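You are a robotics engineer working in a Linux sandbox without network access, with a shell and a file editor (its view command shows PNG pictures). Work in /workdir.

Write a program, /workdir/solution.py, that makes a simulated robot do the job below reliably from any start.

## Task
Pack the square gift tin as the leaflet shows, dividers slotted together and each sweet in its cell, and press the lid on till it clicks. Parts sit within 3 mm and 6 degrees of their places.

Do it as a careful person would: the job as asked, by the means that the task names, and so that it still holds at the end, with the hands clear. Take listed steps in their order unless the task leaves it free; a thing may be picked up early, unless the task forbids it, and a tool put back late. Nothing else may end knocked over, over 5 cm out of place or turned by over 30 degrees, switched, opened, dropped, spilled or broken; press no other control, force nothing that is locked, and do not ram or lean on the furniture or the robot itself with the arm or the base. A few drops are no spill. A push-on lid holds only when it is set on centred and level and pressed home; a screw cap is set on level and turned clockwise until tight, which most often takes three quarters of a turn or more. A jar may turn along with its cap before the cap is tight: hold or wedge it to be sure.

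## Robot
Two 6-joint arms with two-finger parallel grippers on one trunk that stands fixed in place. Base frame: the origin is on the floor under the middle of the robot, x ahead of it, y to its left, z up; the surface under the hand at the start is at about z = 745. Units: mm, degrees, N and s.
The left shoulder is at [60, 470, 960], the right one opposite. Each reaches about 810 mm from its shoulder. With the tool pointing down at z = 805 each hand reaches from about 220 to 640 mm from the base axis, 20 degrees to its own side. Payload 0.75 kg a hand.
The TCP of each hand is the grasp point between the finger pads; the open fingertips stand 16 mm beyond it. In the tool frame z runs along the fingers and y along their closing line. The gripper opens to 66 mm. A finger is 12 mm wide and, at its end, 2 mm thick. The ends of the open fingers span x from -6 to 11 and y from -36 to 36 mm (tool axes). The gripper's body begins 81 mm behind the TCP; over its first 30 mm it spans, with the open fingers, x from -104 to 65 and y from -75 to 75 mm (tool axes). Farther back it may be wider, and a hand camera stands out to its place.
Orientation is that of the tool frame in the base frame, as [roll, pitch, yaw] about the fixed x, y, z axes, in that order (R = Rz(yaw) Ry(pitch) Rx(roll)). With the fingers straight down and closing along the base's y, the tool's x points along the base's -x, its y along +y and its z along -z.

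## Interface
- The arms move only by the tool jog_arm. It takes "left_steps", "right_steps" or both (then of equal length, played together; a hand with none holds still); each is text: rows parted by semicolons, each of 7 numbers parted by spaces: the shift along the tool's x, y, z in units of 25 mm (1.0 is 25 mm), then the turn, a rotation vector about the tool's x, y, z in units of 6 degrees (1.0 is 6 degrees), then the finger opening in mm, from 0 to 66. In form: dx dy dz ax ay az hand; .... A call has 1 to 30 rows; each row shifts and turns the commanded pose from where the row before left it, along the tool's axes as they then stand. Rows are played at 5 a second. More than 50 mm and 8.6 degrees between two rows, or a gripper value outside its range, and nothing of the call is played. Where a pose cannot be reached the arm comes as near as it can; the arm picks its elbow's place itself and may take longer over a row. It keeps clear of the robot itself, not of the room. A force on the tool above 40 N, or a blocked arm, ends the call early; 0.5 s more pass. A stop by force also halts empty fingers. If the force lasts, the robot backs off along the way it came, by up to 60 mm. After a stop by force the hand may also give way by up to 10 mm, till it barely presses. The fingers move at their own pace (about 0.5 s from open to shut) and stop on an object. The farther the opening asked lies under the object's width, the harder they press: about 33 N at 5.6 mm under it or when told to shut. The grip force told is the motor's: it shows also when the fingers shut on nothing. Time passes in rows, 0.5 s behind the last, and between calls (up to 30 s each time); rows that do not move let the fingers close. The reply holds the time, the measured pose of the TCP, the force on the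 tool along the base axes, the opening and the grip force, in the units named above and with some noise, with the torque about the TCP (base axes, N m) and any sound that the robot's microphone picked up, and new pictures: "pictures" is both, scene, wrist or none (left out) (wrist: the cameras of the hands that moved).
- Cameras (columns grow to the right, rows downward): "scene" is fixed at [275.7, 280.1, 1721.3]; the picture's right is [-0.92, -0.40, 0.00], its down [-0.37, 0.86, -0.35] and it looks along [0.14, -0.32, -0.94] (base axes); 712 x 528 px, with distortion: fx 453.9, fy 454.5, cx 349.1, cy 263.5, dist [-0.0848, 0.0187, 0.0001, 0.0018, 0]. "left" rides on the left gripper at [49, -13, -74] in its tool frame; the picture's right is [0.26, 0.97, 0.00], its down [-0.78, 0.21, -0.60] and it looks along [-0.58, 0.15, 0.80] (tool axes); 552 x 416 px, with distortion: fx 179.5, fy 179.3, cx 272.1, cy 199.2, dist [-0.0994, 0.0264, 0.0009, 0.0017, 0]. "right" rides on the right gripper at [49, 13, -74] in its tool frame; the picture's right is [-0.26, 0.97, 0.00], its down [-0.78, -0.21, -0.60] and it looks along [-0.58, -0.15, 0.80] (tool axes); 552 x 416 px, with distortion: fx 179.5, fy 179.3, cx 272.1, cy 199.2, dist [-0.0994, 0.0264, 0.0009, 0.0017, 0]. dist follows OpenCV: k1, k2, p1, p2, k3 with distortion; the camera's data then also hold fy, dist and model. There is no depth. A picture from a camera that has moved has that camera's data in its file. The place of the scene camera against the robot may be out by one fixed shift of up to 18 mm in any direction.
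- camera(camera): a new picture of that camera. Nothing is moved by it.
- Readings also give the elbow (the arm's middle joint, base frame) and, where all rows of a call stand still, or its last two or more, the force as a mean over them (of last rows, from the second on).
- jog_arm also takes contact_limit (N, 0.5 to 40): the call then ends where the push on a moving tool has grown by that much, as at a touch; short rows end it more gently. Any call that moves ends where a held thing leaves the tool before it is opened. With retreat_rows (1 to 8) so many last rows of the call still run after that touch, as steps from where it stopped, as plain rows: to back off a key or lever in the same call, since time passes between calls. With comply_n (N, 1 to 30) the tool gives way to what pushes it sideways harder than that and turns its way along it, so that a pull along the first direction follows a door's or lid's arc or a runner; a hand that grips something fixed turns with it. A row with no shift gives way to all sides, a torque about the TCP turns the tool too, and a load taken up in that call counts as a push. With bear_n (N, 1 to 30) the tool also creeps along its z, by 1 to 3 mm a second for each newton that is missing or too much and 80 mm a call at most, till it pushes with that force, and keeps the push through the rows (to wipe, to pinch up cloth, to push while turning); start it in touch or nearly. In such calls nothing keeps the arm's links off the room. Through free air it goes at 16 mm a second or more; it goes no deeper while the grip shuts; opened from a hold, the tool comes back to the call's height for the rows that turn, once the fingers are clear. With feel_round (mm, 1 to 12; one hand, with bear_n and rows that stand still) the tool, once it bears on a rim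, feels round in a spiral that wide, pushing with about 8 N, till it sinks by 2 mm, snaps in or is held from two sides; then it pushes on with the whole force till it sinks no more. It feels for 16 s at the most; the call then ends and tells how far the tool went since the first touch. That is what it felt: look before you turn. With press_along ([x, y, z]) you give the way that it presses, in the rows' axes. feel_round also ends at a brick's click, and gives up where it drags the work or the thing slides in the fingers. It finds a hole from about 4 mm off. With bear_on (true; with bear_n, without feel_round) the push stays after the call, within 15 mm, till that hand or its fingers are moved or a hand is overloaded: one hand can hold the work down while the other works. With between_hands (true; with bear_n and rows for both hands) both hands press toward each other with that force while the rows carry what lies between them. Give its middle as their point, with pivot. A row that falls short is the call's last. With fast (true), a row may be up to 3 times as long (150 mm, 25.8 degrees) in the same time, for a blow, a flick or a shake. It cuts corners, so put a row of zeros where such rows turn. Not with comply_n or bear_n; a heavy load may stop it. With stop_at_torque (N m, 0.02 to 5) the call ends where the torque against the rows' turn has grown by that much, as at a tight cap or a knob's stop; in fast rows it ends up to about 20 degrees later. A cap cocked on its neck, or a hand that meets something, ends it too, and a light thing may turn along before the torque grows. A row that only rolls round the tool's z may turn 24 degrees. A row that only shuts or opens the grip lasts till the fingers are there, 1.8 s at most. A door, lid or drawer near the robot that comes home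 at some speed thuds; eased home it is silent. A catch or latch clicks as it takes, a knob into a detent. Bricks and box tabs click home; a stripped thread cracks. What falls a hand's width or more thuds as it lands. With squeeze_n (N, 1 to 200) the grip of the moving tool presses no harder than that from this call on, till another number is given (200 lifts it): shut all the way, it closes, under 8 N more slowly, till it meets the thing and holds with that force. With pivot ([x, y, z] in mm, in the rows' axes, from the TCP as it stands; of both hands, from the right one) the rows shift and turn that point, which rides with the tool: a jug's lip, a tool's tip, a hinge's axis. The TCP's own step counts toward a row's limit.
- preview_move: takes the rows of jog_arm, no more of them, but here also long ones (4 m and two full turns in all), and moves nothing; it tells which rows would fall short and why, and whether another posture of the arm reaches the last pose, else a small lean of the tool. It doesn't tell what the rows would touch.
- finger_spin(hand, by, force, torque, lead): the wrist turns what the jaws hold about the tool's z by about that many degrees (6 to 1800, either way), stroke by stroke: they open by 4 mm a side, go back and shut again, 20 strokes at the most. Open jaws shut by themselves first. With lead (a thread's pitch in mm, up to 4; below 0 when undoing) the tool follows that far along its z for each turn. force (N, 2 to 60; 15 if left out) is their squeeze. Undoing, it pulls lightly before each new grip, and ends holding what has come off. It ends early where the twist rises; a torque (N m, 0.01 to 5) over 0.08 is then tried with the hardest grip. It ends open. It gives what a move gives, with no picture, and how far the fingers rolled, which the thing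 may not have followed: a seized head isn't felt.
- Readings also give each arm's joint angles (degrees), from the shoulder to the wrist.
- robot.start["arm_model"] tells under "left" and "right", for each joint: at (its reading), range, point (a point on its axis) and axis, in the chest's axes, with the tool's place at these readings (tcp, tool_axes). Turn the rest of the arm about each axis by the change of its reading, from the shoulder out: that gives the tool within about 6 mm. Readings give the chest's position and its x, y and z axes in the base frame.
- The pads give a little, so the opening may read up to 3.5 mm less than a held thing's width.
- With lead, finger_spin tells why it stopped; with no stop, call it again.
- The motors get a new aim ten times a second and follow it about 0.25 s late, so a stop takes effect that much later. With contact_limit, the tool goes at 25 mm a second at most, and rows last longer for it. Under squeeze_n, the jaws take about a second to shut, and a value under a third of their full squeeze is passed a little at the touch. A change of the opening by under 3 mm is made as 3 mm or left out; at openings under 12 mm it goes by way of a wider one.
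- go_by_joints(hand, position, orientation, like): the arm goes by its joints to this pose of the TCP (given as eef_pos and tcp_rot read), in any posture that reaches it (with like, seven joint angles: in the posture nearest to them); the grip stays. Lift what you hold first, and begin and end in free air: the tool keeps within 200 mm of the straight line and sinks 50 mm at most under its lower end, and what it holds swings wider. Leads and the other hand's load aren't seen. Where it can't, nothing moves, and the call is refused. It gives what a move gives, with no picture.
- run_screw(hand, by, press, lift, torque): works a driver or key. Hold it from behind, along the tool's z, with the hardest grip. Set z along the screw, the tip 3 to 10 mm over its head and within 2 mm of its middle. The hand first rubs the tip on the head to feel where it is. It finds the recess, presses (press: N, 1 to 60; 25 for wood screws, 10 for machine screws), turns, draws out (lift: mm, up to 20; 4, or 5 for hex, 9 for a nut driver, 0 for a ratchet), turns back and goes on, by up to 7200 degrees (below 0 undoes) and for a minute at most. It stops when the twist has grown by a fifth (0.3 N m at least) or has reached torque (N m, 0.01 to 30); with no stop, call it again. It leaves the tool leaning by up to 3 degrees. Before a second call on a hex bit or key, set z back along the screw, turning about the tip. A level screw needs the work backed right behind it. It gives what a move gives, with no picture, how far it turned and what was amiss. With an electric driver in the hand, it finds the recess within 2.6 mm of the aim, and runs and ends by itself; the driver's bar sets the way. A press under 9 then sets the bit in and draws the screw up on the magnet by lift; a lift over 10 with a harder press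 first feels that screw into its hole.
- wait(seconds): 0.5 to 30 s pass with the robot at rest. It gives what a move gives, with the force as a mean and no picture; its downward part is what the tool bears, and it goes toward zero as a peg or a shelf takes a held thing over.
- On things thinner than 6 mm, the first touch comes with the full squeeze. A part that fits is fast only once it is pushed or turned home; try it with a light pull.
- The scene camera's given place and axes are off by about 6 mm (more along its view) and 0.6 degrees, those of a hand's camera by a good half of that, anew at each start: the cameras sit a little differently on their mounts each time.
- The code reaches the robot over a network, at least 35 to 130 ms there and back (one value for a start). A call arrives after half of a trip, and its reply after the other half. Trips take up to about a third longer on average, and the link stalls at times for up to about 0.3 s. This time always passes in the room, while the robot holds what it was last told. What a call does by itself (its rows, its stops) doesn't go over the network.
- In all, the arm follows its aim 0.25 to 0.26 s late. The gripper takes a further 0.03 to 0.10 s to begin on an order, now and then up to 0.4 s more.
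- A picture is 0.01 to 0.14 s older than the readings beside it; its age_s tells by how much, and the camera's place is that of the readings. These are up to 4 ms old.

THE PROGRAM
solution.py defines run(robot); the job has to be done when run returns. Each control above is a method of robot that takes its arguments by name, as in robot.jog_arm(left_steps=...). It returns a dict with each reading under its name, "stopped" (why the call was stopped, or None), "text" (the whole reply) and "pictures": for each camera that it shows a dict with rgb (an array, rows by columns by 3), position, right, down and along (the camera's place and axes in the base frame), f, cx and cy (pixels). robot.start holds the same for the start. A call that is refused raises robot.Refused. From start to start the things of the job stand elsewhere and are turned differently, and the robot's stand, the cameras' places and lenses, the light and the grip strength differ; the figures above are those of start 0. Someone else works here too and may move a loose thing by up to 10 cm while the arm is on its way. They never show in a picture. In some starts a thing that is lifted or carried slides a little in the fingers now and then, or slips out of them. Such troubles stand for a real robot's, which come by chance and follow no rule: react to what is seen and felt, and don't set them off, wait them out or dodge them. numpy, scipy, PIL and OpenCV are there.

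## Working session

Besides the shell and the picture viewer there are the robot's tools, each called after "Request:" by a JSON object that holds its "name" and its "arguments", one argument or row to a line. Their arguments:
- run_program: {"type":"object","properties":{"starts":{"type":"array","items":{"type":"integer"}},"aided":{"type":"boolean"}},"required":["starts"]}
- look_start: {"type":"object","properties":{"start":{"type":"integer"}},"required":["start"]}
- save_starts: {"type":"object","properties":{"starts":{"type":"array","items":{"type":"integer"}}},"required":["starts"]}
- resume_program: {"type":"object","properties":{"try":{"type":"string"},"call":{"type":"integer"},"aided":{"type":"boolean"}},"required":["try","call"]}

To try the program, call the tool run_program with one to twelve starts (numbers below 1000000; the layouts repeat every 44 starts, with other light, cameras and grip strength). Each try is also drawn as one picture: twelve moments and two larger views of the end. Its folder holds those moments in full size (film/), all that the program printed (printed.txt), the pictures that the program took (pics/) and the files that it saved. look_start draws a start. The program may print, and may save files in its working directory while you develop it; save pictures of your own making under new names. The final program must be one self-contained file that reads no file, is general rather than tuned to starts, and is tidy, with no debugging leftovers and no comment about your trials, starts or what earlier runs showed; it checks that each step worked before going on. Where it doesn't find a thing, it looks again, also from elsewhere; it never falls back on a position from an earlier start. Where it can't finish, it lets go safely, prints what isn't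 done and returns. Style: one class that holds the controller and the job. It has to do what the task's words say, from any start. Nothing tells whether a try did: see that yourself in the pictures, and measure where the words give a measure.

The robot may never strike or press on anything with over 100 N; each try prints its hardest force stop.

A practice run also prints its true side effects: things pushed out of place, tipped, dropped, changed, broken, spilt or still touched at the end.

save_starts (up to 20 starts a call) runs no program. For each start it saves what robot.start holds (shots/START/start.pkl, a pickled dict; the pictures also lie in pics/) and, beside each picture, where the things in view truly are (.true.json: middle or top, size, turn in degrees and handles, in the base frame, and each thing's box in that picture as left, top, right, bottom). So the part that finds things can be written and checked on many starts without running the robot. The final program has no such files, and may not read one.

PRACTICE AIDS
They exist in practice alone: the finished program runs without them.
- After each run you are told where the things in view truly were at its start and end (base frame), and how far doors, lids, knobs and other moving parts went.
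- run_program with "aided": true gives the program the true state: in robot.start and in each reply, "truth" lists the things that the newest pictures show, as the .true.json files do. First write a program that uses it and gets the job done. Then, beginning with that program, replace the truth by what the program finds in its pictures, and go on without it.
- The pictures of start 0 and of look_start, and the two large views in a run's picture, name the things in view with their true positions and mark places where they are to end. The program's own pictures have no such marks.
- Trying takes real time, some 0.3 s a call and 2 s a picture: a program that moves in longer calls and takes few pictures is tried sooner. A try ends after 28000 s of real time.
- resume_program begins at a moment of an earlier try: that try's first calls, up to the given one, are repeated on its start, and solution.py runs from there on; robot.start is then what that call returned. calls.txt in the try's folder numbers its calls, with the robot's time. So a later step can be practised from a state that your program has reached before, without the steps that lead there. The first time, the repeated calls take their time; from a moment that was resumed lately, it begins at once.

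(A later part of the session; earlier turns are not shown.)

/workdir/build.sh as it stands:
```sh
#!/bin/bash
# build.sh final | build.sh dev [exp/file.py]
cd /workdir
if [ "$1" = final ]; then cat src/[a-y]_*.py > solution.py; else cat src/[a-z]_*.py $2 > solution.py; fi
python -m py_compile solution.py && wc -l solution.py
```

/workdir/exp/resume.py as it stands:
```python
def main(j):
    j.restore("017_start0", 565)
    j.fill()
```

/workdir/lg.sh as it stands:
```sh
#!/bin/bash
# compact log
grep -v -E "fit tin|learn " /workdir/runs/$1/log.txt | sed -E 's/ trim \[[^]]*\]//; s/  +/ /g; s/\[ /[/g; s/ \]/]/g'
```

```bash
cd /workdir && cat src/e_see.py
```

```text
    # --------------------------------------------------------------------- finding the things

    def park(self, side):
        pose = shift(360, SIGN[side] * 430, 1000) @ pointing_down(-SIGN[side] * 30, 5)
        if np.linalg.norm((self.tool(side) - pose)[:3, 3]) > 30:
            self.travel(side, pose)

    def look_around(self, side, spots):
        """Pictures of one spot (x, y, distance) after another."""
        for spot in spots:
            pose = lookout(side, *spot)
            if pose is not None:
                self.park(OTHER[side])
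                self.travel(side, pose)
                yield self.look(side)

    def contents(self, tin, kinds=tuple(SIZE)):
        """What is in the tin, as solids."""
        return [placed(body(kind, 1.5), tin @ place) for kind, place in self.packed if kind in kinds]

    def carried(self):
        return [placed(body(arm.load, 2), self.tool(side) @ arm.hold) for side, arm in self.arms.items() if arm.load]

    def spot_tin(self, view):
        """Measures the tin in a picture that shows most of it: where it was last, or anywhere else."""
        def guesses():
            if self.tin is not None:
                yield self.tin
            for _, pose in find("tin", view, (280, 740, -300, 300), 2, self.carried()):
                yield pose if self.tin is None else turned_like(pose, self.tin, 90)

        for guess in guesses():
            seen = fit("tin", guess, [view], (8, 8, 6, 2.5, 2.5, 3), 14, self.contents(guess) + self.carried())
            if seen.count > 90 and seen.share > 0.74:
                return seen
        return None

    def find_tin(self, side):
        near = [] if self.tin is None else [(*self.tin[:2, 3], 330)]
        spots = near + [(470, 0, 400), (470, 120, 380), (470, -120, 380), (590, 0, 380), (380, 0, 340)]
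        overview = [self.look("scene")] if self.tin is None else []
        for view in itertools.chain(overview, self.look_around(side, spots)):
            seen = self.spot_tin(view)
            if seen:
                self.tin, self.tin_lost = level(seen.pose @ shift(z=TIN_TOP), TABLE), False
                return
        raise RuntimeError("the tin is not to be seen")

    def learn(self, view, seen, stay):
        """Adds a sighting of the tin, or of the fingers if there is no stay, to the calibration."""
        doubt = np.diag(np.repeat((0.1, 0.3) if stay is None else (0.35, 0.12), 3)) ** 2
        weight = np.linalg.cholesky(inverse(inverse(seen.information + 1e-4 * np.eye(6)) + doubt)).T
        self.sightings.append(SimpleNamespace(side=view.side, joints=view.joints, pose=seen.pose, stay=stay,
                                              weight=weight, from_camera=inverse(view.pose) @ seen.pose))
        self.model = explain(self.sightings, {side: arm.given_mount for side, arm in self.arms.items()})
        self.tin = self.model.tin.get(stay, self.tin)
        for side, arm in self.arms.items():
            arm.offset, arm.mount = self.model.offset[side], self.model.mount[side]

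    def find_fingers(self, side):
        """Finds how the camera sits on the hand, from the fingers in its picture."""
        self.set_fingers(side, SHOWN_GAP)
        for view in self.look_around(side, [(x, SIGN[side] * y, 330) for x, y in ((440, 300), (480, 200), (400, 100))]):
            view.hands = []
            seen = fit("fingers", view.tool, [view], (3.5, 3.5, 3.5, 0.4, 0.4, 0.4), 20)
            if seen.share > 0.8:
                self.learn(view, seen, None)
                return
        raise RuntimeError(f"the {side} camera does not show its fingers")

    def sight_tin(self, side, count):
        """Sights the tin from so many sides; gives the evidence that its x axis runs from guide to guide."""
        arm, evidence = self.arms[side], []
        self.park(OTHER[side])
        self.set_fingers(side, 0)
        good = viewpoints(side, arm.camera, arm.mount, [("tin", self.tin, (3, 3, 3, 2, 2, 2), [], [])])
        known = [seen.joints for seen in self.sightings if seen.side == side and seen.stay == self.stay]
        for pose in varied(side, good[:len(good) // 3 + 1], count + 4, known):
            self.travel(side, pose)
            view = self.look(side)
            seen = self.spot_tin(view)
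            if seen:
                self.learn(view, seen, self.stay)
                evidence.append(guide_evidence(view, seen.pose) - guide_evidence(view, seen.pose @ turn("z", 90)))
                if len(evidence) == count:
                    return sum(evidence)
        raise RuntimeError(f"the {side} camera cannot measure the tin")

    def calibrate(self):
        """Has both cameras sight the tin, which must stay put meanwhile; lays its x axis from guide to guide."""
        self.sightings = [seen for seen in self.sightings if seen.stay != self.stay]
        self.tin_lost = True
        evidence = sum(self.sight_tin(side, count) for side, count in ((RIGHT, 3), (LEFT, 6), (RIGHT, 3)))
        if sum(seen.stay == self.stay for seen in self.model.used) < 10:
            raise RuntimeError("the sightings of the tin disagree")
        self.stay, self.tin_lost = self.stay + 1, False
        if evidence < 0:
            self.tin = self.tin @ turn("z", 90)

    def surroundings(self, kind, pose):
        """The solids that may hide a thing at this pose, and those that look like it."""
        solids = [placed(wall, self.tin) for wall in TIN_WALLS]
        solids += self.contents(self.tin, [other for other in SIZE if other != kind])
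        alike = self.contents(self.tin, [kind])
        if kind in ("card", "blondie"):
            alike += [placed(body(kind, 1.5), thing.pose) for thing in self.stock(kind)
                      if not overlaps(kind, pose, thing.pose[:3, 3]) or thing.pose[2, 3] < pose[2, 3] - 12]
        if kind == "card" and apart(pose, self.tin) > 120 and pose[2, 3] < TABLE + FOOT[kind] + 4:
            solids.append(placed(RACK, pose))
        return solids, alike

    def measure(self, kind, guess, views, spread, radius, share=0.45):
        """A thing's pose near the guess, or None if no such share of its edges bears it out."""
        solids, alike = self.surroundings(kind, guess)
        covered = kind == "blondie" and blocked(carry(guess, (0, 0, 60)), carry(guess, [(0, 0, 25)]), alike)[0]
        fits = [fit("covered blondie" if covered else kind, guess, views, spread, radius, solids, alike)]
        if kind == "card" and spread[0] > 3:
            along = lengthwise(views, fits[0].pose, alike)
            if abs(along) > 6:
                fits.insert(0, fit(kind, fits[0].pose @ shift(along), views, spread, radius, solids, alike))
        if kind == "fudge":
            across = np.take(spread, (1, 0, 2, 4, 3, 5))
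            fits.append(fit(kind, guess @ turn("z", 90), views, across, radius, solids, alike))
        seen = max(fits, key=lambda result: result.count * result.share)
        count, share = (50, share + 0.15) if kind == "lid" else (12, share)
        return seen if seen.count >= count and seen.share > share else None

    def take_stock(self, side, wanted, spots):
        """Looks from one spot after another until it has found the wanted number of each kind of thing."""
        self.forget(*wanted)
        self.set_fingers(side, 0)
        tin = [placed(body("tin", 4), self.tin)]
        for view in self.look_around(side, spots):
            x, y, _ = carry(view.tool, (0, 0, view.tool[2, 3] - TABLE))
            span = view.pose[2, 3] - TABLE
            area = (max(self.edge + 10, x - span), min(860, x + span), y - span, y + span)
            for kind, count in wanted.items():
                for score, guess in find(kind, view, area, count + 1, tin):
                    seen = self.measure(kind, guess, [view], (8 if kind == "card" else 3, 3, 1, 0.3, 0.3, 4), 7)
                    if not seen:
                        continue
                    same = [t for t in self.loose if t.kind == kind and overlaps(kind, t.pose, seen.pose[:3, 3])]
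                    if all(score * seen.share > thing.merit for thing in same):
                        self.loose = [thing for thing in self.loose if not any(thing is old for old in same)]
                        notched = notches(view, seen.pose) if kind == "card" else 0.0
                        self.loose.append(loose_thing(kind, level(seen.pose), score * seen.share, notched))
            self.loose.sort(key=lambda thing: -thing.merit)
            if all(sum(thing.merit > LOOKS[kind][1] for thing in self.stock(kind)) >= count
                   for kind, count in wanted.items()):
                break
        self.loose = [thing for kind in SIZE for thing in self.stock(kind)[:wanted.get(kind)]]

    def stock(self, kind):
        return [thing for thing in self.loose if thing.kind == kind]

    def forget(self, *kinds):
        """Has the things of these kinds looked for anew."""
        self.loose = [thing for thing in self.loose if thing.kind not in kinds]

    def measure_tin(self, views):
        """Measures the tin near its last place; gives the pictures, each placed so that it agrees with the tin."""
        solids = self.contents(self.tin) + self.carried()
        seen = views and fit("tin", level(self.tin, TABLE), views, (4, 4, 0.4, 0.15, 0.15, 2), 15, solids)
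        if not seen or seen.count < 16 or seen.share < 0.62:
            self.tin_lost = True
            raise RuntimeError("the tin is not where it was")
        self.tin = seen.pose
        for view in views if len(views) > 1 else []:
            alone = fit("tin", self.tin, [view], (0.7, 0.7, 0.5, 0.2, 0.2, 0.2), 4, solids)
            view.pose = self.tin @ inverse(alone.pose) @ view.pose
        return views

    def look_at_tin(self, *cameras):
        return self.measure_tin([self.look(camera) for camera in cameras])

    def look_into_tin(self, *sides):
        """Pictures of the tin from over each of its quarters."""
        views, (x, y) = [], self.tin[:2, 3]
        for side in sides:
            self.set_fingers(side, 48)
            views += self.look_around(side, itertools.product((x - 30, x + 70), (y - 30, y + 30), [210]))
        return self.measure_tin(views)

    def confirm(self, side, thing):
        """Measures a loose thing from close by, and from either side if it does not show well."""
        if thing.kind == "tin":
            self.look_at_tin(side)
            thing.pose = self.tin
            return
        here = self.tool(side)
        for aside in (0, 14, -14):
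            if aside:
                self.move(side, within_reach(side, shift(z=15) @ here @ shift(y=aside)))
            view = self.look(side)
            seen = self.measure(thing.kind, thing.pose, [view], (4, 4, 0.5, 0.2, 0.2, 3), 14)
            if seen:
                break
        else:
            self.forget(thing.kind)
            raise RuntimeError(f"the {thing.kind} is not where it was")
        if aside:
            self.move(side, here)
        thing.pose, thing.inspected = level(seen.pose), True
        if thing.kind == "card":
            thing.notched = max(thing.notched, notches(view, seen.pose))

    def follow(self, side, spread, *watcher):
        """Measures the tin, unless the lid hides it, and how the held thing sits in the fingers; gives its pose."""
        arm, cameras = self.arms[side], (side, *watcher)
        self.check_hold(side)
        views = [self.look(camera) for camera in cameras] if arm.load == "lid" else self.look_at_tin(*cameras)
        guess = views[0].tool @ arm.hold
        seen = (self.measure(arm.load, guess, views, spread, 14)
                or self.measure(arm.load, guess, views, np.multiply(spread, 2.5), 36)
                or self.measure(arm.load, guess, views, spread, 14, share=0.28))
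        if not seen:
            raise RuntimeError(f"the {arm.load} does not show in the fingers")
        pose = turned_like(seen.pose, guess, PERIOD[arm.load])
        arm.hold = inverse(views[0].tool) @ pose
        return pose
```

```bash
cd /workdir && cat src/f_hand.py src/g_job.py src/y_run.py
```

```text
    # ------------------------------------------------------------------------------- handling

    def holds(self, side):
        """Whether the fingers still stand as wide as their load."""
        arm = self.arms[side]
        if arm.load and not max(0.4, HOLDS[arm.load].width - 9) < self.gap(side) < HOLDS[arm.load].width + 7:
            self.forget(arm.load)
            arm.load = None
        return bool(arm.load)

    def check_hold(self, side):
        kind = self.arms[side].load
        if not self.holds(side):
            raise RuntimeError(f"the {kind} is not in the fingers")

    def hover(self, way, thing):
        """Takes the open hand over a thing and looks at it."""
        height = cover(thing.kind) + (55 if thing.kind == "card" else 36)
        self.park(OTHER[way.side])
        self.set_fingers(way.side, 48)
        self.travel(way.side, within_reach(way.side, shift(z=height) @ thing.pose @ way.take @ way.grip))
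        self.confirm(way.side, thing)

    def pick(self, way, thing):
        """Grips a thing, looking at it again on the way down."""
        side, arm, kind, planned = way.side, self.arms[way.side], thing.kind, thing.pose

        def source():
            return turned_like(thing.pose, planned, PERIOD[kind]) @ way.take

        self.hover(way, thing)
        self.set_fingers(side, HOLDS[kind].width + (6 if in_cell(kind, thing.pose, self.tin) else 16))
        self.settle(side, shift(z=cover(kind) + 7) @ source() @ way.grip, 1.5)
        self.confirm(side, thing)
        self.settle(side, source() @ way.grip, 1.0, 10)
        self.loose = [other for other in self.loose if other is not thing]
        arm.load, arm.source = kind, source()
        if kind in SWEETS and not in_cell(kind, thing.pose, self.tin):
            self.vacant = thing.pose
        self.set_fingers(side, 0)
        arm.hold = inverse(way.grip)        # the fingers centre and straighten what they shut on
        arm.hold[::2, 3] = (inverse(self.tool(side)) @ arm.source)[::2, 3]
        self.check_hold(side)

    def holding(self, side, pose, height=0.0):
        """The tool pose that puts the held thing so high above this pose in the tin."""
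        return within_reach(side, self.tin @ shift(z=height) @ pose @ inverse(self.arms[side].hold), 20)

    def lift(self, side):
        """Raises the fingertips, and what they hold, over the tin's rim."""
        arm, here = self.arms[side], self.tool(side)
        rise = HOVER - ((here @ arm.hold)[2, 3] if arm.load else carry(here, TIP)[2])
        if rise > 4:
            self.move(side, within_reach(side, shift(z=rise) @ here), 10)

    def bring(self, side, target):
        """Lifts the held thing and carries it over its place in the tin, first drawing it back from the leaflet."""
        self.lift(side)
        self.check_hold(side)
        over = self.holding(side, target, HOVER - TABLE - target[2, 3])
        if self.tool(side)[0, 3] > over[0, 3] + 150:
            self.move(side, shift(-110) @ self.tool(side))
        self.move(side, over, 24, straight=False)

    def release(self, side, more):
        """Opens the fingers by so much and draws them up."""
        self.set_fingers(side, self.gap(side) + more)
        self.arms[side].load = None
        self.lift(side)

    def watch(self, way, kind, doubt, heights):
        """Takes the free hand to where its camera sees a thing at these heights over its place in the tin."""
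        side, arm = OTHER[way.side], self.arms[OTHER[way.side]]
        target, things = self.tin @ way.stop @ way.put, []
        for height in heights:
            pose = shift(z=height) @ target
            solids, alike = self.surroundings(kind, pose)
            things.append((kind, pose, doubt, solids + gripper(pose @ way.grip, HOLDS[kind].width), alike))
        things.append(("tin", self.tin, (3, 3, 0.3, 0.1, 0.1, 2),
                       gripper(things[0][1] @ way.grip, HOLDS[kind].width) + [placed(body(kind), things[0][1])], []))
        x, y, z = SIZE[kind]
        other = np.r_[carry(way.grip, HAND), corners((-x / 2, x / 2, -y / 2, y / 2, z))]
        swept = [carry(level(target, z) @ turn("y", tilt), other) for z in (target[2, 3], HOVER) for tilt in (-5, 5)]
        poses = viewpoints(side, arm.camera, arm.mount, things, np.concatenate(swept))
        self.set_fingers(side, 0)
        self.travel(side, poses[0])

    def offset(self, kind, place, pose):
        """The twist by which a thing is off its place in the tin."""
        return untwist(inverse(self.tin @ place) @ turned_like(pose, self.tin @ place, PERIOD[kind]))

    def enter_card(self, way):
        """Gets a divider past the rim. It is barely shorter than the tin is wide, so one end goes in
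        first and keeps pushing the wall while the other end follows."""
        side, watcher, target = way.side, OTHER[way.side], way.stop @ way.put
        end = -1 if way.grip[0, 2] >= 0 else 1

        def tilted(room, depth, tilt):
            corner = shift(end * (TIN_IN - room), 0, TIN_TOP - TIN_FLOOR - depth) @ turn("y", end * tilt)
            return self.holding(side, target @ corner @ shift(-end * SIZE["card"][0] / 2))

        self.bring(side, target @ shift(-7 * end))
        self.follow(side, (5, 0.4, 2.5, 0.1, 4, 0.3), watcher)
        self.settle(side, tilted(8, 9, 7), 2, 8)
        before = self.tin @ target
        for room in (-2.5, -5.5, -8.5):
            self.move(side, tilted(room, 8, 5), 3, learn=0)
            self.look_at_tin(side)
            if end * (inverse(before) @ self.tin @ target)[0, 3] > 1.2:
                break
        pose = self.follow(side, (2, 0.3, 2, 0.1, 3, 0.3), watcher)
        self.arms[side].hold = self.arms[side].hold @ shift(-(inverse(self.tin @ target) @ pose)[0, 3])
        self.move(side, tilted(-4.5, 13, 1), 2, learn=0)

    def slot_card(self, way):
        """Lowers a divider into the guides, or into the slots of those that it crosses."""
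        side, watcher, target = way.side, OTHER[way.side], way.stop @ way.put

        def off():
            error = self.offset("card", target, self.follow(side, (0.3, 0.3, 2, 0.1, 3, 0.3), watcher))
            self.arms[side].hold = self.arms[side].hold @ shift(-error[0])      # the walls centre it
            return error

        self.watch(way, "card", (4, 0.05, 2, 0.05, 4, 0.05), (50, 0))
        self.enter_card(way)
        push = 4
        for _ in range(8):
            error = off()
            if np.all(np.abs(error[1:]) < (2.5, 2.2, 5, 3, 1.5)):
                self.move(side, shift(z=-2) @ self.tool(side), learn=0)
                self.release(side, 12)
                return
            if TIN_FLOOR + error[2] + TIN_IN * abs(math.radians(error[4])) > TIN_TOP - 3:
                raise RuntimeError("the divider hangs on the rim")
            if error[2] > 23:
                self.settle(side, self.holding(side, target, 34), 0.9, 4)
                off()
                self.move(side, self.holding(side, target, 17), 3, learn=0)
            else:
                self.move(side, self.holding(side, target, -push), 3, learn=0)
                push = min(push + 6, 22)
        raise RuntimeError("the divider has not gone home")

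    def set_sweet(self, way):
        """Lowers a sweet into its cell, but not so far that it drags one under it along, or that the
        opening fingers wedge between the dividers and lift them."""
        side, target = way.side, way.stop @ way.put

        def wedged(tool):
            return np.ptp(fingers_at(inverse(self.tin) @ tool, self.gap(side) + LET_GO, GRID_TOP), 0).max() > CELL - 4.4

        self.park(OTHER[side])
        self.bring(side, target)
        self.follow(side, (3, 1, 2.5, 1.5, 3, 3))
        self.settle(side, self.holding(side, target, 42 - target[2, 3]), 2.5, 10)
        self.follow(side, (2, 1, 1.5, 1.5, 2, 3))
        least = 3.0 if way.stop[2, 3] > TIN_FLOOR + 1 else 0.8
        air = next(air for air in itertools.count(least, 0.5) if not wedged(self.holding(side, target, air - 1)))
        self.settle(side, self.holding(side, target, air + 4), 2, 8)
        for more in (0, 1.5, 3):
            self.settle(side, self.holding(side, target, air + more), 0.9, 3)
            if not wedged(self.tool(side)):
                break
        self.release(side, LET_GO)

    def lay_lid(self, way):
        """Lays the lid over the rim, and anew toward any side that stays up; gives the tool's pose there.

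        The lid hides the tin from the hand that holds it, so the other looks whether the tin has moved.
        """
        side, target, spread, known = way.side, way.stop @ way.put, (3, 3, 4, 3, 3, 3), self.tin
        self.watch(way, "lid", spread, (30,))
        self.look_at_tin(OTHER[side])
        self.tin, self.tin_lost = level(known if apart(known, self.tin) < 5 else self.tin, TABLE), True
        self.bring(side, target)
        self.follow(side, spread)
        nudge = np.zeros(2)
        for _ in range(6):
            self.settle(side, shift(*nudge) @ self.holding(side, target, 21), 2)
            self.follow(side, spread)
            seat = shift(*nudge) @ self.holding(side, target)
            self.settle(side, shift(z=17) @ seat, 0.8)
            self.move(side, shift(z=-2) @ seat, 3, learn=0)
            lid = self.follow(side, spread)
            if tilt_of(lid) < 1.6 and lid[2, 3] < TABLE + LID_HOME + 5:
                return seat
            nudge += np.clip(-45 * lid[:2, 2], -2.5, 2.5)
        raise RuntimeError("the lid does not go over the rim")

    def set_lid(self, way):
        """Sets the lid on centred and level, and presses harder and harder until it clicks."""
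        side, self.heard = way.side, ""
        seat = self.lay_lid(way)
        inward = turn("z", bearing(side, seat[:3, 3]))
        for depth in (18, 26, 34, 44, 54):
            self.move(side, shift(*carry(inward, (-0.35 * depth, 0, -depth))) @ seat, 3, learn=0)
            if "snap" in self.heard or "click" in self.heard:
                self.move(side, self.tool(side), learn=0)
                self.release(side, 20)
                return
        raise RuntimeError("the lid does not click")

    def set_down(self, side, pose):
        """Sets what the hand holds down outside the tin."""
        target = inverse(self.tin) @ pose
        self.park(OTHER[side])
        self.bring(side, target)
        self.settle(side, self.holding(side, target, 10), 0.8)
        self.move(side, self.holding(side, target), 3, learn=0)
        self.release(side, 10)

    def unstack(self, thing):
        """Takes the upper blondie back to the tray, to get at the one under it."""
        self.way = route(thing.kind, thing.pose, inverse(self.tin) @ self.vacant, self.tin, [])
        if self.way.cost == math.inf:
            raise RuntimeError("the tray is out of reach")
        self.pick(self.way, thing)
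        self.set_down(self.way.side, self.vacant @ self.way.put)
        self.loose.append(loose_thing(thing.kind, self.vacant))

    # -------------------------------------------------------------------------------- the job

    def free_hands(self):
        return [side for side in (RIGHT, LEFT) if not self.arms[side].load]

    def recover(self, trouble):
        """Gets the hands clear after something went wrong, and finds the tin again."""
        self.reply = self.robot.wait(seconds=1)
        for side, arm in self.arms.items():
            if (not self.holds(side) or arm.load == "tin") and not arm.opening:
                self.release(side, LET_GO)
            self.lift(side)
        if self.tin_lost:
            self.find_tin(self.free_hands()[0])

    def persist(self, step, *arguments):
        """Does a step, and does it anew where something goes wrong."""
        trouble = None
        for _ in range(7):
            try:
                if trouble:
                    self.recover(trouble)
                return step(*arguments)
            except (RuntimeError, self.robot.Refused) as error:
                trouble = error
        raise trouble

    def first_look(self):
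        for side in self.arms:
            self.park(side)
        self.find_tin(RIGHT)
        for side in self.arms:
            self.find_fingers(side)

    def survey(self):
        """Finds the things round the tin, and the table's edge."""
        self.take_stock(RIGHT, {"fudge": 4, "blondie": 2}, SURVEY[RIGHT])
        self.take_stock(LEFT, {"card": 4, "lid": 1}, SURVEY[LEFT])
        self.edge = np.r_[self.obstacles(), border(self.tin, 186, 186)][:, 0].min()
        for view in self.look_around(LEFT, [(self.edge - 20, 0, 330)]):
            self.edge = table_edge(view, self.edge)

    def obstacles(self):
        points = [np.zeros((0, 3))] + [border(lid.pose, 194, 194) for lid in self.stock("lid")]
        points += [border(card.pose, 182, 24) for card in self.stock("card")]
        sweets = [thing.pose[:2, 3] for kind in ("fudge", "blondie") for thing in self.stock(kind)]
        if sweets:
            middle, size, angle = cv2.minAreaRect(np.float32(sweets))
            self.tray = shift(*middle, TABLE) @ turn("z", angle)
            points.append(border(self.tray, size[0] + 82, size[1] + 82))
        return np.concatenate(points)

    def draw_tin(self):
        """Slides the tin by its wall to the spot where it is packed, which is chosen the first time."""
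        if self.spot is None:
            spots = itertools.islice(tin_spots(self.tin, self.obstacles(), self.edge), 20)
        else:
            spots = [turned_like(self.spot, self.tin, 90)]
        for spot in spots:
            if apart(spot, self.tin) > (12 if self.spot is None else 25) or abs(yaw_of(inverse(spot) @ self.tin)) > 10:
                way = min((plan(side, "tin", self.tin, spot, self.tin) for side in self.free_hands()),
                          key=lambda way: way.cost)
                if way.cost == math.inf:
                    continue
                self.pick(way, loose_thing("tin", self.tin))
                self.move(way.side, self.holding(way.side, inverse(self.tin) @ spot @ way.put), 8)
                self.tin = spot
                self.release(way.side, 12)
            self.spot = spot
            return

    def fetch(self, kind, place):
        """Picks up the next thing of a kind: dividers with their slots up first, then what lies in the tin."""
        def way_for(thing):
            return route(kind, thing.pose, place, self.tin, [cell for step, cell in self.to_do() if step == "snowball"])

        def rank(thing):
            return -thing.notched, not in_cell(kind, thing.pose, self.tin), -apart(thing.pose, shift(*shoulder(RIGHT)))

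        if not self.stock(kind):
            self.search(kind)
        if kind == "lid":
            self.look_into_tin(LEFT)
        for thing in self.stock(kind):
            if kind == "blondie" and thing.pose[2, 3] > TABLE + place[2, 3] + 12:
                self.unstack(thing)
            if kind in ("card", "fudge") and not thing.inspected:       # slots and pecans show only from close by
                way = way_for(thing)
                if way.cost < math.inf:
                    self.hover(way, thing)
        for thing in sorted(self.stock(kind), key=rank):
            self.way = way_for(thing)
            if self.way.cost < math.inf and (thing.notched > 0.15 or len(self.packed) >= 2):
                self.pick(self.way, thing)
                return
        self.forget(kind)
        raise RuntimeError(f"no fitting {kind} is within reach")

    def search(self, kind):
        """Looks for the things of a kind that are not packed yet: in the tin's free cells, then on the table."""
        side, found = RIGHT if kind in SWEETS else LEFT, []
        spots = SURVEY[side]
        if kind in SWEETS and self.tray is not None:
            spots = [(self.tray[0, 3] + x, self.tray[1, 3], 220) for x in (60, -30, 130)] + spots
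        if kind in SWEETS:
            views = self.look_into_tin(side)
            for _, place in self.to_do()[:-1]:
                seen = self.measure(kind, self.tin @ place, views, (7, 7, 0.3, 0.3, 0.3, 20), 24)
                if seen and seen.share > 0.6 and not any(overlaps(kind, pose, seen.pose[:3, 3]) for pose in found):
                    found.append(seen.pose)
        missing = sum(step == kind for step, _ in self.to_do()) - len(found)
        if missing > 0:
            self.take_stock(side, {kind: missing}, spots)
        self.loose += [loose_thing(kind, pose) for pose in found]

    def judge(self, kind, place, pose, within):
        """Counts a sweet as packed if it sits so near its place, else as loose."""
        off = self.offset(kind, place, pose)
        if math.hypot(*off[:2]) < within and (kind == "snowball" or abs(off[5]) < 2 * within):
            self.packed.append((kind, place))
        else:
            self.loose.append(loose_thing(kind, pose))

    def to_do(self):
        return [(kind, place) for kind, place in STEPS if not any(np.allclose(place, done) for _, done in self.packed)]

    def pack(self, kind, place):
        """Takes a thing to its place, and anew until it is seen to sit there."""
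        count = len(self.packed)
        for attempt in range(6):
            self.draw_tin()
            if len(self.free_hands()) == 2:
                self.fetch(kind, place)
            way = self.way
            if kind in SWEETS:
                self.set_sweet(way)
                guess = self.tin @ way.stop @ turn("z", yaw_of(way.put @ inverse(way.take)))
                seen = self.measure(kind, guess, self.look_at_tin(way.side), (3, 3, 0.3, 0.3, 0.3, 4), 14)
                if not seen:
                    self.forget(kind)
                    raise RuntimeError(f"the {kind} is not in its cell")
                self.judge(kind, place, seen.pose, (1.3 if kind == "blondie" else 1.7) + 0.2 * attempt)
            else:
                (self.slot_card if kind == "card" else self.set_lid)(way)
                self.packed.append((kind, place))
            if len(self.packed) > count:
                return
        raise RuntimeError(f"the {kind} does not come to sit in its place")

    def review(self, within):
        """Looks whether the sweets still sit so near their places, before the lid hides them."""
        views = self.look_into_tin(RIGHT, LEFT)
        for kind, place in STEPS[4:-1]:
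            self.packed = [entry for entry in self.packed if not np.allclose(entry[1], place)]
            seen = self.measure(kind, self.tin @ place, views, (3, 3, 0.3, 0.3, 0.3, 4), 14)
            in_the_way = kind == "blondie" and self.stock(kind)
            self.judge(kind, place, seen.pose if seen else self.tin @ place, 0 if in_the_way else within)

    def fill(self, steps):
        """Does what is left of these steps of the leaflet, the places farthest from the tray first."""
        for kind, places in steps:
            for place in sorted(places, key=lambda place: -np.linalg.norm((self.tin @ place)[:3, 3] - shoulder(RIGHT))):
                if any(place is left for _, left in self.to_do()):
                    self.persist(self.pack, kind, place)

    def withdraw(self):
        """Lets go of anything still held and takes both hands clear."""
        self.tin_lost = False
        for side in self.arms:
            if self.holds(side):
                self.set_down(side, self.arms[side].source)
        for side in self.arms:
            self.park(side)

    def finish(self):
        for within in (2.1, 2.3, 2.6):
            if len(self.to_do()) > 1:
                self.fill(LEAFLET[:-1])
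                self.persist(self.review, within)
        self.fill(LEAFLET)

    def run(self):
        try:
            for step in (self.first_look, self.calibrate, self.survey, self.draw_tin, self.calibrate):
                self.persist(step)
            self.finish()
            print("The tin is packed and its lid has clicked.")
        except (RuntimeError, self.robot.Refused) as trouble:
            print(f"Not done: {', '.join(kind for kind, _ in self.to_do())} ({trouble}).")
        try:
            self.persist(self.withdraw)
        except (RuntimeError, self.robot.Refused) as trouble:
            print(f"The hands are not clear ({trouble}).")


def run(robot):
    TinPacker(robot).run()
```

```bash
cd /workdir && cat src/z_dev.py; ./lg.sh 025_start72 | tail -40
```

```text
# ---- dev harness
import pickle, time, traceback, os
np.set_printoptions(suppress=True, linewidth=200, precision=2)
LOG = open("log.txt", "w")
def log(*a):
    print(*a, file=LOG, flush=True)
class Spy:
    def __init__(s, r): s.r = r; s.start = r.start; s.Refused = r.Refused; s.n = 0; s.truth = r.start.get("truth")
    def __getattr__(s, name):
        def f(**k):
            s.n += 1
            r = getattr(s.r, name)(**k)
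            if r.get("truth"): s.truth = r["truth"]
            extra = {a: b for a, b in r.items() if a not in s.start and a != "truth" and name != "camera" and "mean" not in a and "allow a turn" not in a}
            if extra or r.get("stopped"): log("   #%d" % s.n, name, str(extra)[:300], r.get("stopped") or "")
            return r
        return f
class Dev(TinPacker):
    views = []
    def look(s, camera):
        v = super().look(camera)
        d = dict(vars(v)); d["rgb"] = v.rgb.astype(np.uint8); d["truth"] = s.robot.truth; d["call"] = s.robot.n
        d["tag"] = "/".join(f.name for f in traceback.extract_stack()[-4:-1]); d["gap"] = s.gap(camera) if v.side else 0; d["fits"] = v.fits = []
        v.number = len(s.views); s.views.append(d); return v
    plays = []
    def play(s, side, aims, **k):
        q0 = joints_for(side, s.read(side)); a0 = joints_for(side, s.arms[side].aim); t0 = s.reply["time"]
        super().play(side, aims, **k)
        s.plays.append(dict(n=s.robot.n, side=side, q0=q0, a0=a0, aims=np.array([joints_for(side, a) for a in aims]), q1=joints_for(side, s.read(side)), load=s.arms[side].load, F=s.reply[side + "_wrist_force"], T=s.reply[side + "_wrist_torque"], dt=s.reply["time"] - t0))
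    def move(s, side, pose, *a, **k):
        super().move(side, pose, *a, **k)
        log("      #%d move" % s.robot.n, side[0], carry(pose, TIP).round(1), "miss", s.miss(side).round(1), "trim", s.arms[side].trim, "F", s.reply[side + "_wrist_force"], "gap", s.gap(side))
    def set_fingers(s, side, *a, **k):
        super().set_fingers(side, *a, **k); log("      #%d fingers" % s.robot.n, side[0], a, k, s.gap(side), s.reply[side + "_grip_force"])
    def learn(s, view, seen, stay):
        super().learn(view, seen, stay); a = s.arms[view.side]
        log("   learn", view.side, "stay", stay, "out", len(s.sightings) - len(s.model.used), a.offset, untwist(inverse(a.given_mount) @ a.mount))
    def sight_tin(s, *a):
        r = super().sight_tin(*a); log("  calibrated", a, "guides %.1f" % r, s.tin[:3, 3], "%.1f" % yaw_of(s.tin)); return r
    def take_stock(s, *a):
        super().take_stock(*a); log("  stock", [(t.kind, t.pose[:2, 3].round().tolist(), round(yaw_of(t.pose)), round(float(t.merit), 2)) for t in s.loose if t.kind in a[1]])
    def draw_tin(s):
        t = s.tin; super().draw_tin()
        if t is not s.tin: log("  drew tin", t[:2, 3], "%.1f" % yaw_of(t), "->", s.tin[:2, 3], "%.1f" % yaw_of(s.tin), "edge", s.edge)
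    def snap(s, tag):
        n = s.robot.n + getattr(s, "base", 0); log("SNAP", n, tag, "t %.0f" % s.reply["time"])
        pickle.dump({k: v for k, v in vars(s).items() if k not in ("robot", "reply")}, open("snap%d.pkl" % n, "wb"))
    def restore(s, run, n):
        vars(s).update(pickle.load(open("/workdir/runs/%s/snap%d.pkl" % (run, n), "rb"))); s.base = n
    def pack(s, kind, place):
        s.snap((kind, place[:3, 3])); super().pack(kind, place)
    def recover(s, trouble):
        log("TROUBLE", trouble); print("#%d" % s.robot.n, str(trouble).replace("; the commanded pose is now the measured one", "")); super().recover(trouble)
    def follow(s, side, *a):
        p = super().follow(side, *a); r = inverse(s.tin) @ p
        log("   follow", s.arms[side].load, "in tin", r[:3, 3], Rotation.from_matrix(r[:3, :3]).as_euler("xyz", degrees=True), "tip", carry(inverse(s.arms[side].hold), TIP)); return p
    def offset(s, kind, place, pose):
        r = super().offset(kind, place, pose); log("  OFFSET", kind, place[:3, 3], r); return r
    def pick(s, r, thing):
        kind, pose = thing.kind, thing.pose
        log("  PICK", r.side, kind, pose[:2, 3].round(), getattr(r, "stop", pose)[:2, 3].round(), "cost %.1f lean %.0f roll %.0f %.0f" % (r.cost, -np.degrees(np.arcsin(r.grip[2, 0])), np.degrees(np.arcsin(r.take[2, 1])), np.degrees(np.arcsin(r.put[2, 1]))), "yaw %.0f turn %.0f" % (yaw_of(pose @ r.take), yaw_of(r.put @ inverse(r.take))), "notch %.2f" % thing.notched)
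        super().pick(r, thing)
_fit = fit
def fit(kind, guess, views, *a, **k):
    r = _fit(kind, guess, views, *a, **k)
    log("    fit", kind, [v.number for v in views], "at", r.pose[:3, 3].round(1), "%.1f" % yaw_of(r.pose), "d", untwist(inverse(guess) @ r.pose).round(1), "n %d %.2f" % (r.count, r.share))
    for v in views: v.fits.append((kind, inverse(v.pose) @ r.pose, inverse(v.pose) @ guess))
    return r
def run(robot):
    t = time.time(); job = Dev(Spy(robot))
    try: main(job)
    except Exception: traceback.print_exc(); log(traceback.format_exc())
    finally:
        pickle.dump(job.views, open("views.pkl", "wb")); pickle.dump(job.plays, open("plays.pkl", "wb"))
        print("calls", job.robot.n, "sim %.0f real %.0f" % (job.reply["time"], time.time() - t))
def main(job): job.run()
 #729 move l [355. -22.2 865.3] miss [-0.2 -1.6 4.2] F [-4.4, 6.7, -1.6] gap 48.2
 #731 move l [360.5 31.5 863.9] miss [1.8 0.2 -0.8] F [-0.3, 0.7, -1.0] gap 48.2
 #733 move l [440.9 -1.2 866.] miss [2.1 -0.7 -0.7] F [3.1, -4.2, -0.2] gap 48.2
 #735 move l [451.9 46. 866.1] miss [0.8 -1.3 2.8] F [0.7, -0.4, 0.7] gap 48.2
 PICK left lid [595. 283.] [0. 0.] cost 2.2 lean 8 roll 0 0 yaw -91 turn -180 notch 0.00
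 #736 fingers l (48,) {} 48.2 0.1
 #737 move l [595.6 282.3 845.] miss [-2.1 0.5 -1.4] F [-1.2, 1.2, 0.4] gap 48.2
 #738 move l [595.6 282.3 826.4] miss [-3.4 -0.2 -2.1] F [-2.6, 1.7, -0.6] gap 48.2
 fit lid [205] at [595.1 284.2 745.5] -1.6 d [0.5 1.2 -0.8 -0. 0.1 -0.2] n 156 0.79
 #740 fingers l (43.0,) {} 43.2 0.0
 #741 move l [596.1 283.5 796.6] miss [-1.4 -1.3 0.8] F [1.5, 0.1, 0.2] gap 43.2
 #742 move l [596.1 283.5 796.6] miss [-1.4 -1.3 1.] F [-3.9, 2.2, -0.5] gap 43.2
 #743 move l [596.1 283.5 796.6] miss [-0.3 -0.7 -0.8] F [-1.1, 0.7, -1.7] gap 43.2
 fit lid [206] at [595.1 284.3 745.3] -1.3 d [0. 0.1 -0.2 -0. 0.1 0.3] n 130 0.80
 #745 move l [596.1 283.7 772.4] miss [0.1 0.2 0.3] F [3.3, -1.3, -1.7] gap 43.2
 #746 fingers l (0,) {} 26.6 22.4
 #747 fingers r (0,) {} 0.0 18.5
 #748 move r [250.8 -179.2 892.9] miss [-1.3 -1. -1.3] F [1.8, 1.8, -0.9] gap 0.0
 #750 move l [595.9 283.8 842.3] miss [-0.7 0.2 -3.2] F [7.4, -2.5, -0.9] gap 26.6
 #751 move l [485.3 284. 839.1] miss [-0.7 1.8 -2.3] F [0.6, 0.0, -2.2] gap 26.6
 #752 move l [378. 20. 842.3] miss [-1. -1.4 -0.3] F [2.1, -2.9, -1.7] gap 26.6
 fit lid [208] at [376. 19.9 814.5] -90.5 d [-0.5 0.5 -0.2 0.1 0. 0.1] n 114 0.87
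 follow lid in tin [0.52 0.9 69.51] [0.02 0.2 89.93] tip [1.28 0.98 27.47]
 #754 move l [377.5 19.5 834.] miss [-0.3 0.9 0.1] F [1.3, -1.3, -1.6] gap 26.6
 fit lid [209] at [376.2 22. 806.5] -90.4 d [-0.2 -0. -0.1 -0. -0.1 0.] n 108 0.82
 follow lid in tin [0.41 -1.13 61.48] [-0.17 -0.01 90.08] tip [1.53 0.98 27.55]
 #756 move l [377.5 19.3 830.] miss [0.9 0.4 0.] F [1.5, -2.2, -1.2] gap 26.6
 #757 move l [377.5 19.3 830.] miss [0.9 0.4 0.] F [1.5, -2.8, -0.4] gap 26.6
 #758 move l [377.5 19.3 830.] miss [-0.8 0.9 -0.5] F [1.0, -2.2, -1.4] gap 26.6
 #759 move l [377.5 19.3 830.] miss [-0.5 0.7 -0.4] F [-0.2, -1.1, -1.3] gap 26.6
 #760 move l [377.5 19.3 811.] miss [0.1 1.1 4.3] F [-3.1, 5.1, -0.2] gap 26.6
 fit lid [210] at [376.5 21.7 787.9] -90.2 d [0.3 -0.2 0.1 -0.4 0.5 -0.1] n 117 0.89
 follow lid in tin [0.1 -0.82 42.94] [-0.29 0.49 90.21] tip [1.04 1.01 27.46]
 #762 jog_arm {'heard': 'snap'} 
 #762 move l [373.9 24.4 795.] miss [4.1 -4.6 16.7] F [0.1, 0.8, 13.2] gap 26.6
 #763 move l [378. 19.8 811.7] miss [-0.1 0.1 0.2] F [2.0, -3.6, 0.6] gap 26.6
 #764 fingers l (46.6,) {} 46.6 0.0
 #765 move l [378. 19.9 845.] miss [-1.4 1.2 -0.2] F [-0.7, 0.9, -1.2] gap 46.6
 #766 move l [360. 430. 1000.] miss [-0.3 -1.2 1.5] F [1.5, -0.5, 0.4] gap 46.6
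 #767 move r [360. -430. 1000.] miss [-1.7 -1.3 -2.9] F [-0.3, 0.6, -1.2] gap 0.0
```

```bash
cd /workdir && for s in 72 61 65; do echo == $s; ./lg.sh 025_start$s | grep -E "OFFSET (fudge|blondie|snow)" | tail -12; done; cat rv.py; ls runs/025_start72 runs/025_start72/film; cat runs/025_start72/printed.txt
```

```text
== 72
 OFFSET snowball [60. 0. 4.] [-0.05 0.28 -0.18 0.03 0.03 0.12]
 OFFSET snowball [0. 60. 4.] [0.26 -0.02 -0.36 0.04 -0.03 -0.03]
 OFFSET blondie [0. 0. 4.] [-0.4 0.03 0.42 0.01 -0.01 -0.79]
 OFFSET blondie [0. 0. 22.] [0.25 -0.33 1.19 -0.03 0.07 -1.78]
 OFFSET fudge [60. 60. 4.] [-0.3 0.24 -0.35 -0.09 0.03 0.31]
 OFFSET fudge [60. -60. 4.] [1.74 -0.74 -0.3 0.04 -0.19 0.82]
 OFFSET fudge [-60. 60. 4.] [0.5 1.39 -0.39 0.31 0.17 -2.04]
 OFFSET fudge [-60. -60. 4.] [1.55 -0.99 -0.62 -0.14 0.09 1.06]
 OFFSET snowball [60. 0. 4.] [1. 0.05 -0.18 0.04 0.04 0.]
 OFFSET snowball [0. 60. 4.] [0.29 0.68 0.15 0.05 0.02 0.]
 OFFSET snowball [-60. 0. 4.] [1.1 0.35 0.09 -0.05 0.04 0.]
 OFFSET snowball [0. -60. 4.] [-0.86 -0.84 0.05 -0.1 0.05 -0.]
== 61
 OFFSET snowball [0. -60. 4.] [0.4 0.46 0.24 -0.06 -0.02 -0.]
 OFFSET fudge [60. 60. 4.] [-0.5 1.03 -0.88 0.1 0.07 0.47]
 OFFSET blondie [0. 0. 4.] [0.42 0.3 0.64 -0.03 0.02 0.17]
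 OFFSET blondie [0. 0. 22.] [-0.36 -0.6 0.79 0.03 -0.01 1.49]
 OFFSET fudge [60. 60. 4.] [-0.75 1.27 -0.44 -0.03 -0.09 0.23]
 OFFSET fudge [60. -60. 4.] [-0.81 -0.86 -0.28 -0.29 -0.15 -1.31]
 OFFSET fudge [-60. 60. 4.] [-1.7 -0.44 -0.26 0.07 0.18 1.51]
 OFFSET fudge [-60. -60. 4.] [1.19 -0.24 -0.33 -0.25 0.03 1.38]
 OFFSET snowball [60. 0. 4.] [0.2 0.51 0. 0.03 -0.02 -0.]
 OFFSET snowball [0. 60. 4.] [-0.26 -0.05 -0.01 0.08 -0.07 -0.]
 OFFSET snowball [-60. 0. 4.] [0.18 1.09 -0.31 -0.05 0. 0.]
 OFFSET snowball [0. -60. 4.] [0.52 0.94 0.17 -0.06 -0.03 -0.]
== 65
 OFFSET snowball [0. -60. 4.] [0.39 0.54 0. -0.12 -0.02 -0.]
 OFFSET fudge [60. 60. 4.] [-0.05 -0.36 -0.32 0.09 -0.05 -0.3]
 OFFSET blondie [0. 0. 4.] [-0.34 0.57 0.28 -0.03 0. -1.2]
 OFFSET blondie [0. 0. 22.] [-1.49 1.4 0.76 0.02 -0.1 1.11]
 OFFSET fudge [60. 60. 4.] [0.04 0.29 -0.19 0.12 0.01 -0.87]
 OFFSET fudge [60. -60. 4.] [-1.25 -0.97 -0.36 -0.28 -0.15 -0.68]
 OFFSET fudge [-60. 60. 4.] [-1.67 0.58 0.13 0.02 0.25 -0.15]
 OFFSET fudge [-60. -60. 4.] [0.79 -0.76 -0.12 -0.24 0.17 0.57]
 OFFSET snowball [60. 0. 4.] [-0.48 -0.41 -0. 0.08 -0.1 0.]
 OFFSET snowball [0. 60. 4.] [-0.9 -0.96 0.16 0.05 -0.09 0.]
 OFFSET snowball [-60. 0. 4.] [0.26 -0.68 -0.22 -0.03 -0.02 -0.]
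 OFFSET snowball [0. -60. 4.] [0.4 0.57 0.1 -0.09 -0.05 -0.]
from vt import *
import glob
np.set_printoptions(precision=2,suppress=True,linewidth=200)
R={}
for r in sorted(glob.glob('runs/%s*/views.pkl'%sys.argv[1])):
    seen=set()
    for v in pickle.load(open(r,'rb')):
        v=SimpleNamespace(**v); tn=[f for f in v.fits if f[0]=='tin']; F=[f for f in v.fits if f[0] in SWEETS]
        if not F or not tn or 'follow' in v.tag: continue
        mode='review' if len({f[0] for f in F})==3 else 'single' if len(F)<3 else None
        T=truths(v.truth)
        if not mode or 'tin' not in T: continue
        tin=tn[-1][1]; tt=turned_like(T['tin'][0],v.pose@tin,90)
        for k,p,g in F:
            e=(inverse(tin)@p)[:3,3]
            key=(k,)+tuple((e*2).round())
            if key in seen or k not in T: continue
            seen.add(key)
            c=min((carry(inverse(tt),q[:3,3]) for q in T[k]),key=lambda c:np.linalg.norm(c-e))
            if np.linalg.norm(c-e)>6: continue
            cell=np.round(c[:2]/60)*60; u=cell/np.linalg.norm(cell) if cell.any() else np.array([1.,0]); M=np.array([u,(-u[1],u[0])])
            R.setdefault((mode,k),[]).append(np.r_[M@(e-c)[:2],M@(c[:2]-cell),M@(e[:2]-cell)])
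for k,a in sorted(R.items()): a=np.array(a); print(k,len(a),'est-true (rad,tan), true, est: mean',a.mean(0),'sd',a.std(0))
runs/025_start72:
calls.txt
film
film.png
log.txt
pics
plays.pkl
printed.txt
snap114.pkl
snap168.pkl
snap211.pkl
snap250.pkl
snap288.pkl
snap364.pkl
snap387.pkl
snap417.pkl
snap500.pkl
snap524.pkl
snap546.pkl
snap568.pkl
snap608.pkl
snap631.pkl
snap685.pkl
snap728.pkl
solution.py
views.pkl

runs/025_start72/film:
00_0s.png
01_33s.png
02_99s.png
03_154s.png
04_234s.png
05_327s.png
06_506s.png
07_695s.png
08_858s.png
09_1005s.png
10_1237s.png
11_1395s.png
#415 the right arm stopped: stopped in row 9 (right hand): the held thing left the tool
The tin is packed and its lid has clicked.
calls 767 sim 1395 real 1566
```

```bash
cd /workdir && for d in runs/0{1[5-9],2}*; do [ -f $d/log.txt ] || continue; awk -v d=$(basename $d) '/PICK/{p=$3" "$2} /move/{m=$0} /left the tool/ && !/TROUBLE/{print d, p, $0}' $d/log.txt | sed -E "s/; the commanded.*//; s/jog_arm//; s/the held thing left the tool//" | cut -c1-160; done; echo; grep -h TROUBLE runs/02[2-5]*/log.txt | sed -E 's/row [0-9]+/row N/; s/; the comm.*//' | sort | uniq -c | sort -rn; ls -d runs/02[0-5]* | wc -l
```

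```text
016_start0 snowball right    #684  {'stopped in row 5 (right hand)': '
018_start0 lid left    #19  {'stopped in row 6 (left hand)': '
020_start2 snowball right    #464  {'stopped in row 7 (right hand)': '
022_start17 blondie right    #273  {'stopped in row 8 (right hand)': '
022_start21 fudge left    #879  {'stopped in row 7 (left hand)': '
022_start21 lid left    #975  {'stopped in row 6 (left hand)': '
023_start45 fudge right    #366  {'stopped in row 7 (right hand)': '
024_start52 fudge right    #423  {'stopped in row 6 (right hand)': '
025_start48 blondie right    #339  {'stopped in row 9 (right hand)': '
025_start48 lid left    #759  {'stopped in row 6 (left hand)': '
025_start61 blondie right    #314  {'stopped in row 6 (right hand)': '
025_start72 fudge right    #415  {'stopped in row 9 (right hand)': '

     13 TROUBLE the tin is not where it was
     12 TROUBLE the blondie is not where it was
      6 TROUBLE the right arm stopped: stopped in row N (right hand): the held thing left the tool
      6 TROUBLE the lid does not go over the rim
      6 TROUBLE the fudge is not where it was
      6 TROUBLE the divider has not gone home
      6 TROUBLE no fitting card is within reach
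      3 TROUBLE the right camera cannot measure the tin
      3 TROUBLE the left arm stopped: stopped in row N (left hand): the held thing left the tool
      3 TROUBLE the blondie is not in its cell
      2 TROUBLE the card is not where it was
      2 TROUBLE the card does not show in the fingers
      2 TROUBLE no fitting blondie is within reach
      1 TROUBLE the snowball is not where it was
      1 TROUBLE the right arm stopped: stopped in row N (right hand): the force on the tool passed its limit at 40 N (the readings are from after the stop)
      1 TROUBLE the lid is not where it was
      1 TROUBLE the divider hangs on the rim
68
```

```bash
cd /workdir && cat tr.sh rs.sh; cat sv.py; ./lg.sh 022_start17 | grep -n -A40 "#27[0-3] " | cut -c1-200 | head -90
```

```text
#!/bin/bash
# tr.sh RUN before [count]: lines before troubles
/workdir/lg.sh $1 | grep -v -E "^ #[0-9]+ (move|fingers)" | grep -m ${3:-99} -B $2 TROUBLE | cut -c1-190
#!/bin/bash
# rs.sh RUN N [code]
cd /workdir; printf 'def main(j):\n    j.restore("%s", %s)\n    %s\n' $1 $2 "${3:-j.fill()}" > exp/resume.py; ./build.sh dev exp/resume.py
from vt import *
# sv.py run ncols scale idx...
V=load(sys.argv[1])
if len(sys.argv)==2: print([(v.number,v.tag.split('/')[-1]) for v in V]); sys.exit()
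sc=float(sys.argv[3]); raw=sc<0; sc=abs(sc)
cv2.imwrite('v/a.png',mont([label(bgr(V[int(i)],sc),i) if raw else shown(V[int(i)],sc) for i in sys.argv[4:]],int(sys.argv[2])))
288: #270 move r [544.6 -220.2 756.7] miss [-0.4 -0.6 -0.1] F [-1.4, -0.4, -0.7] gap 47.7
289: #271 fingers r (0,) {} 31.6 3.1
290: #272 move r [544.8 -220.6 824.8] miss [0.1 -0.3 1.1] F [-0.2, -0.4, -0.9] gap 31.6
291: #273 jog_arm {'stopped in row 8 (right hand)': 'the held thing left the tool; the commanded pose is now the measured one'} stopped in row 8 (right hand): the held thing left the tool; the command
292-TROUBLE the right arm stopped: stopped in row 8 (right hand): the held thing left the tool; the commanded pose is now the measured one
293-SNAP 274 ('blondie', array([0., 0., 4.])) t 541
294- #275 fingers r (48,) {} 47.7 0.1
295- #276 move r [435.9 -221.6 845.] miss [-0.5 -0.6 -2.8] F [-0.2, 0.0, -1.4] gap 47.7
296- #278 move r [306.8 35.4 865.3] miss [0.4 1.9 -0.6] F [-0.2, 0.2, -1.3] gap 47.7
297- #280 move r [298.2 80.1 866.3] miss [-0.3 0.8 1.] F [1.6, 5.0, 0.6] gap 47.7
298- #282 move r [363.7 28.7 866.1] miss [1.1 -1.3 -0.5] F [0.6, 1.8, 0.1] gap 47.7
299- #284 move r [354. 74. 866.] miss [-1.5 -1.3 -9.9] F [6.0, 10.2, -0.1] gap 47.7
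300- fit blondie [97, 98, 99, 100] at [329.8 51.2 748.6] -0.3 d [-0. -1.2 -0. 0. 0. -1.6] n 0 0.00
301- fit blondie [97, 98, 99, 100] at [315.7 36.7 766.5] 1.1 d [-14.4 -15.4 -0.1 0. -0. -0.2] n 65 0.26
302- fit blondie [97, 98, 99, 100] at [388.5 113.7 748.6] 1.3 d [0. 0. -0. -0. 0. 0.] n 0 0.00
303- fit blondie [97, 98, 99, 100] at [391.7 -6.2 748.5] 2.1 d [0.5 0. 0. -0. 0. 0.8] n 0 0.00
304- fit blondie [97, 98, 99, 100] at [268.5 111. 748.6] 1.3 d [0. 0. 0. -0. -0. 0.] n 0 0.00
305- fit blondie [97, 98, 99, 100] at [271.2 -8.9 748.5] 1.3 d [0. -0. -0. -0. -0. 0.] n 0 0.00
306- fit blondie [97, 98, 99, 100] at [389.8 53.8 748.6] 1.3 d [-0. 0. 0. -0. -0. -0.] n 0 0.00
307- fit blondie [97, 98, 99, 100] at [319.7 111.4 748.6] -11.5 d [-8.8 -0.8 -0. 0. -0. -12.8] n 2 0.01
308- fit blondie [97, 98, 99, 100] at [269.9 51.1 748.6] 1.3 d [0. 0. 0. -0. 0. 0.] n 0 0.00
309- fit blondie [97, 98, 99, 100] at [331.2 -7.6 748.5] 1.3 d [0. -0. -0. -0. 0. 0.] n 0 0.00
310- #286 fingers r (0,) {} 0.0 20.0
311- #287 move r [526.2 -209.1 874.] miss [0.6 -3.4 1.5] F [-3.5, -2.5, -1.6] gap 0.0
312- fit blondie [101] at [431.4 -206.2 749.] 46.8 d [-1. 4. 0. -0. -0. 16.8] n 32 0.33
313- #289 move r [434.9 -207.1 874.] miss [-0.4 -0.8 0.9] F [-1.4, -1.1, -1.3] gap 0.0
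314- fit blondie [102] at [441. -208.7 748.9] 27.1 d [1.5 -0.3 -0.1 0. 0. -2.9] n 18 0.22
315- fit blondie [102] at [331.9 -239.8 748.4] 76.7 d [-1.3 2.3 -0.6 0.2 0.1 1.7] n 73 1.00
316- #291 move r [580.5 -218.2 876.] miss [1.1 -2.3 0.] F [6.3, 2.5, -0.1] gap 0.0
317- #293 move r [482. -243.5 1015.] miss [-0. -0.4 -0.1] F [4.7, 3.1, 2.1] gap 0.0
318- fit blondie [104] at [332.2 -239.7 748.8] 76.5 d [-1.4 2. -0.2 0.1 -0. 1.5] n 60 0.97
319- fit blondie [104] at [434.3 -205.1 749.] 41.3 d [-0. 4.4 0. -0. 0. 11.3] n 30 0.30
320- #295 move r [414.4 -157.3 934.4] miss [-1.2 1.5 1.] F [-2.7, -1.7, -2.7] gap 0.0
321- fit blondie [105] at [332.4 -239.4 748.3] 76.0 d [0.1 -0.9 -0.7 0.1 0.1 1.] n 80 0.99
322- fit blondie [105] at [445.2 -214.4 749.6] 59.8 d [0.5 -8. 0.6 0.1 0. -0.2] n 46 0.55
323- #297 move r [533.8 -173.9 935.3] miss [0.9 -0.3 -0.3] F [6.4, 3.4, 0.8] gap 0.0
324- #299 move r [558.6 -335. 934.4] miss [0.1 -1.1 2.6] F [-6.0, -2.0, -1.6] gap 0.0
325- fit blondie [107] at [431.3 -205.7 749.] 59.3 d [-5.9 3.5 -0. 0. 0. -0.7] n 23 0.40
326- fit blondie [107] at [688.7 -74.3 749.4] 81.2 d [4.3 3.3 0.4 -0. 0. 6.2] n 14 0.14
327- #301 move r [418. -333.1 934.4] miss [1.5 1. 2.2] F [2.0, 0.5, 0.0] gap 0.0
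328- fit blondie [108] at [331.7 -239.3 747.9] 76.9 d [0.5 -1.6 -1.1 0.1 -0.1 1.9] n 100 1.00
329- fit blondie [108] at [441.1 -206.9 748.9] 12.2 d [1. -2.4 -0.1 0. 0. -2.8] n 26 0.26
330- stock [('blondie', [332.0, -239.0], 77, 0.99), ('blondie', [445.0, -214.0], 60, 0.48)]
331- PICK right blondie [445. -214.] [0. 0.] cost 4.2 lean 4 roll 0 0 yaw 60 turn 90 notch 0.00
```

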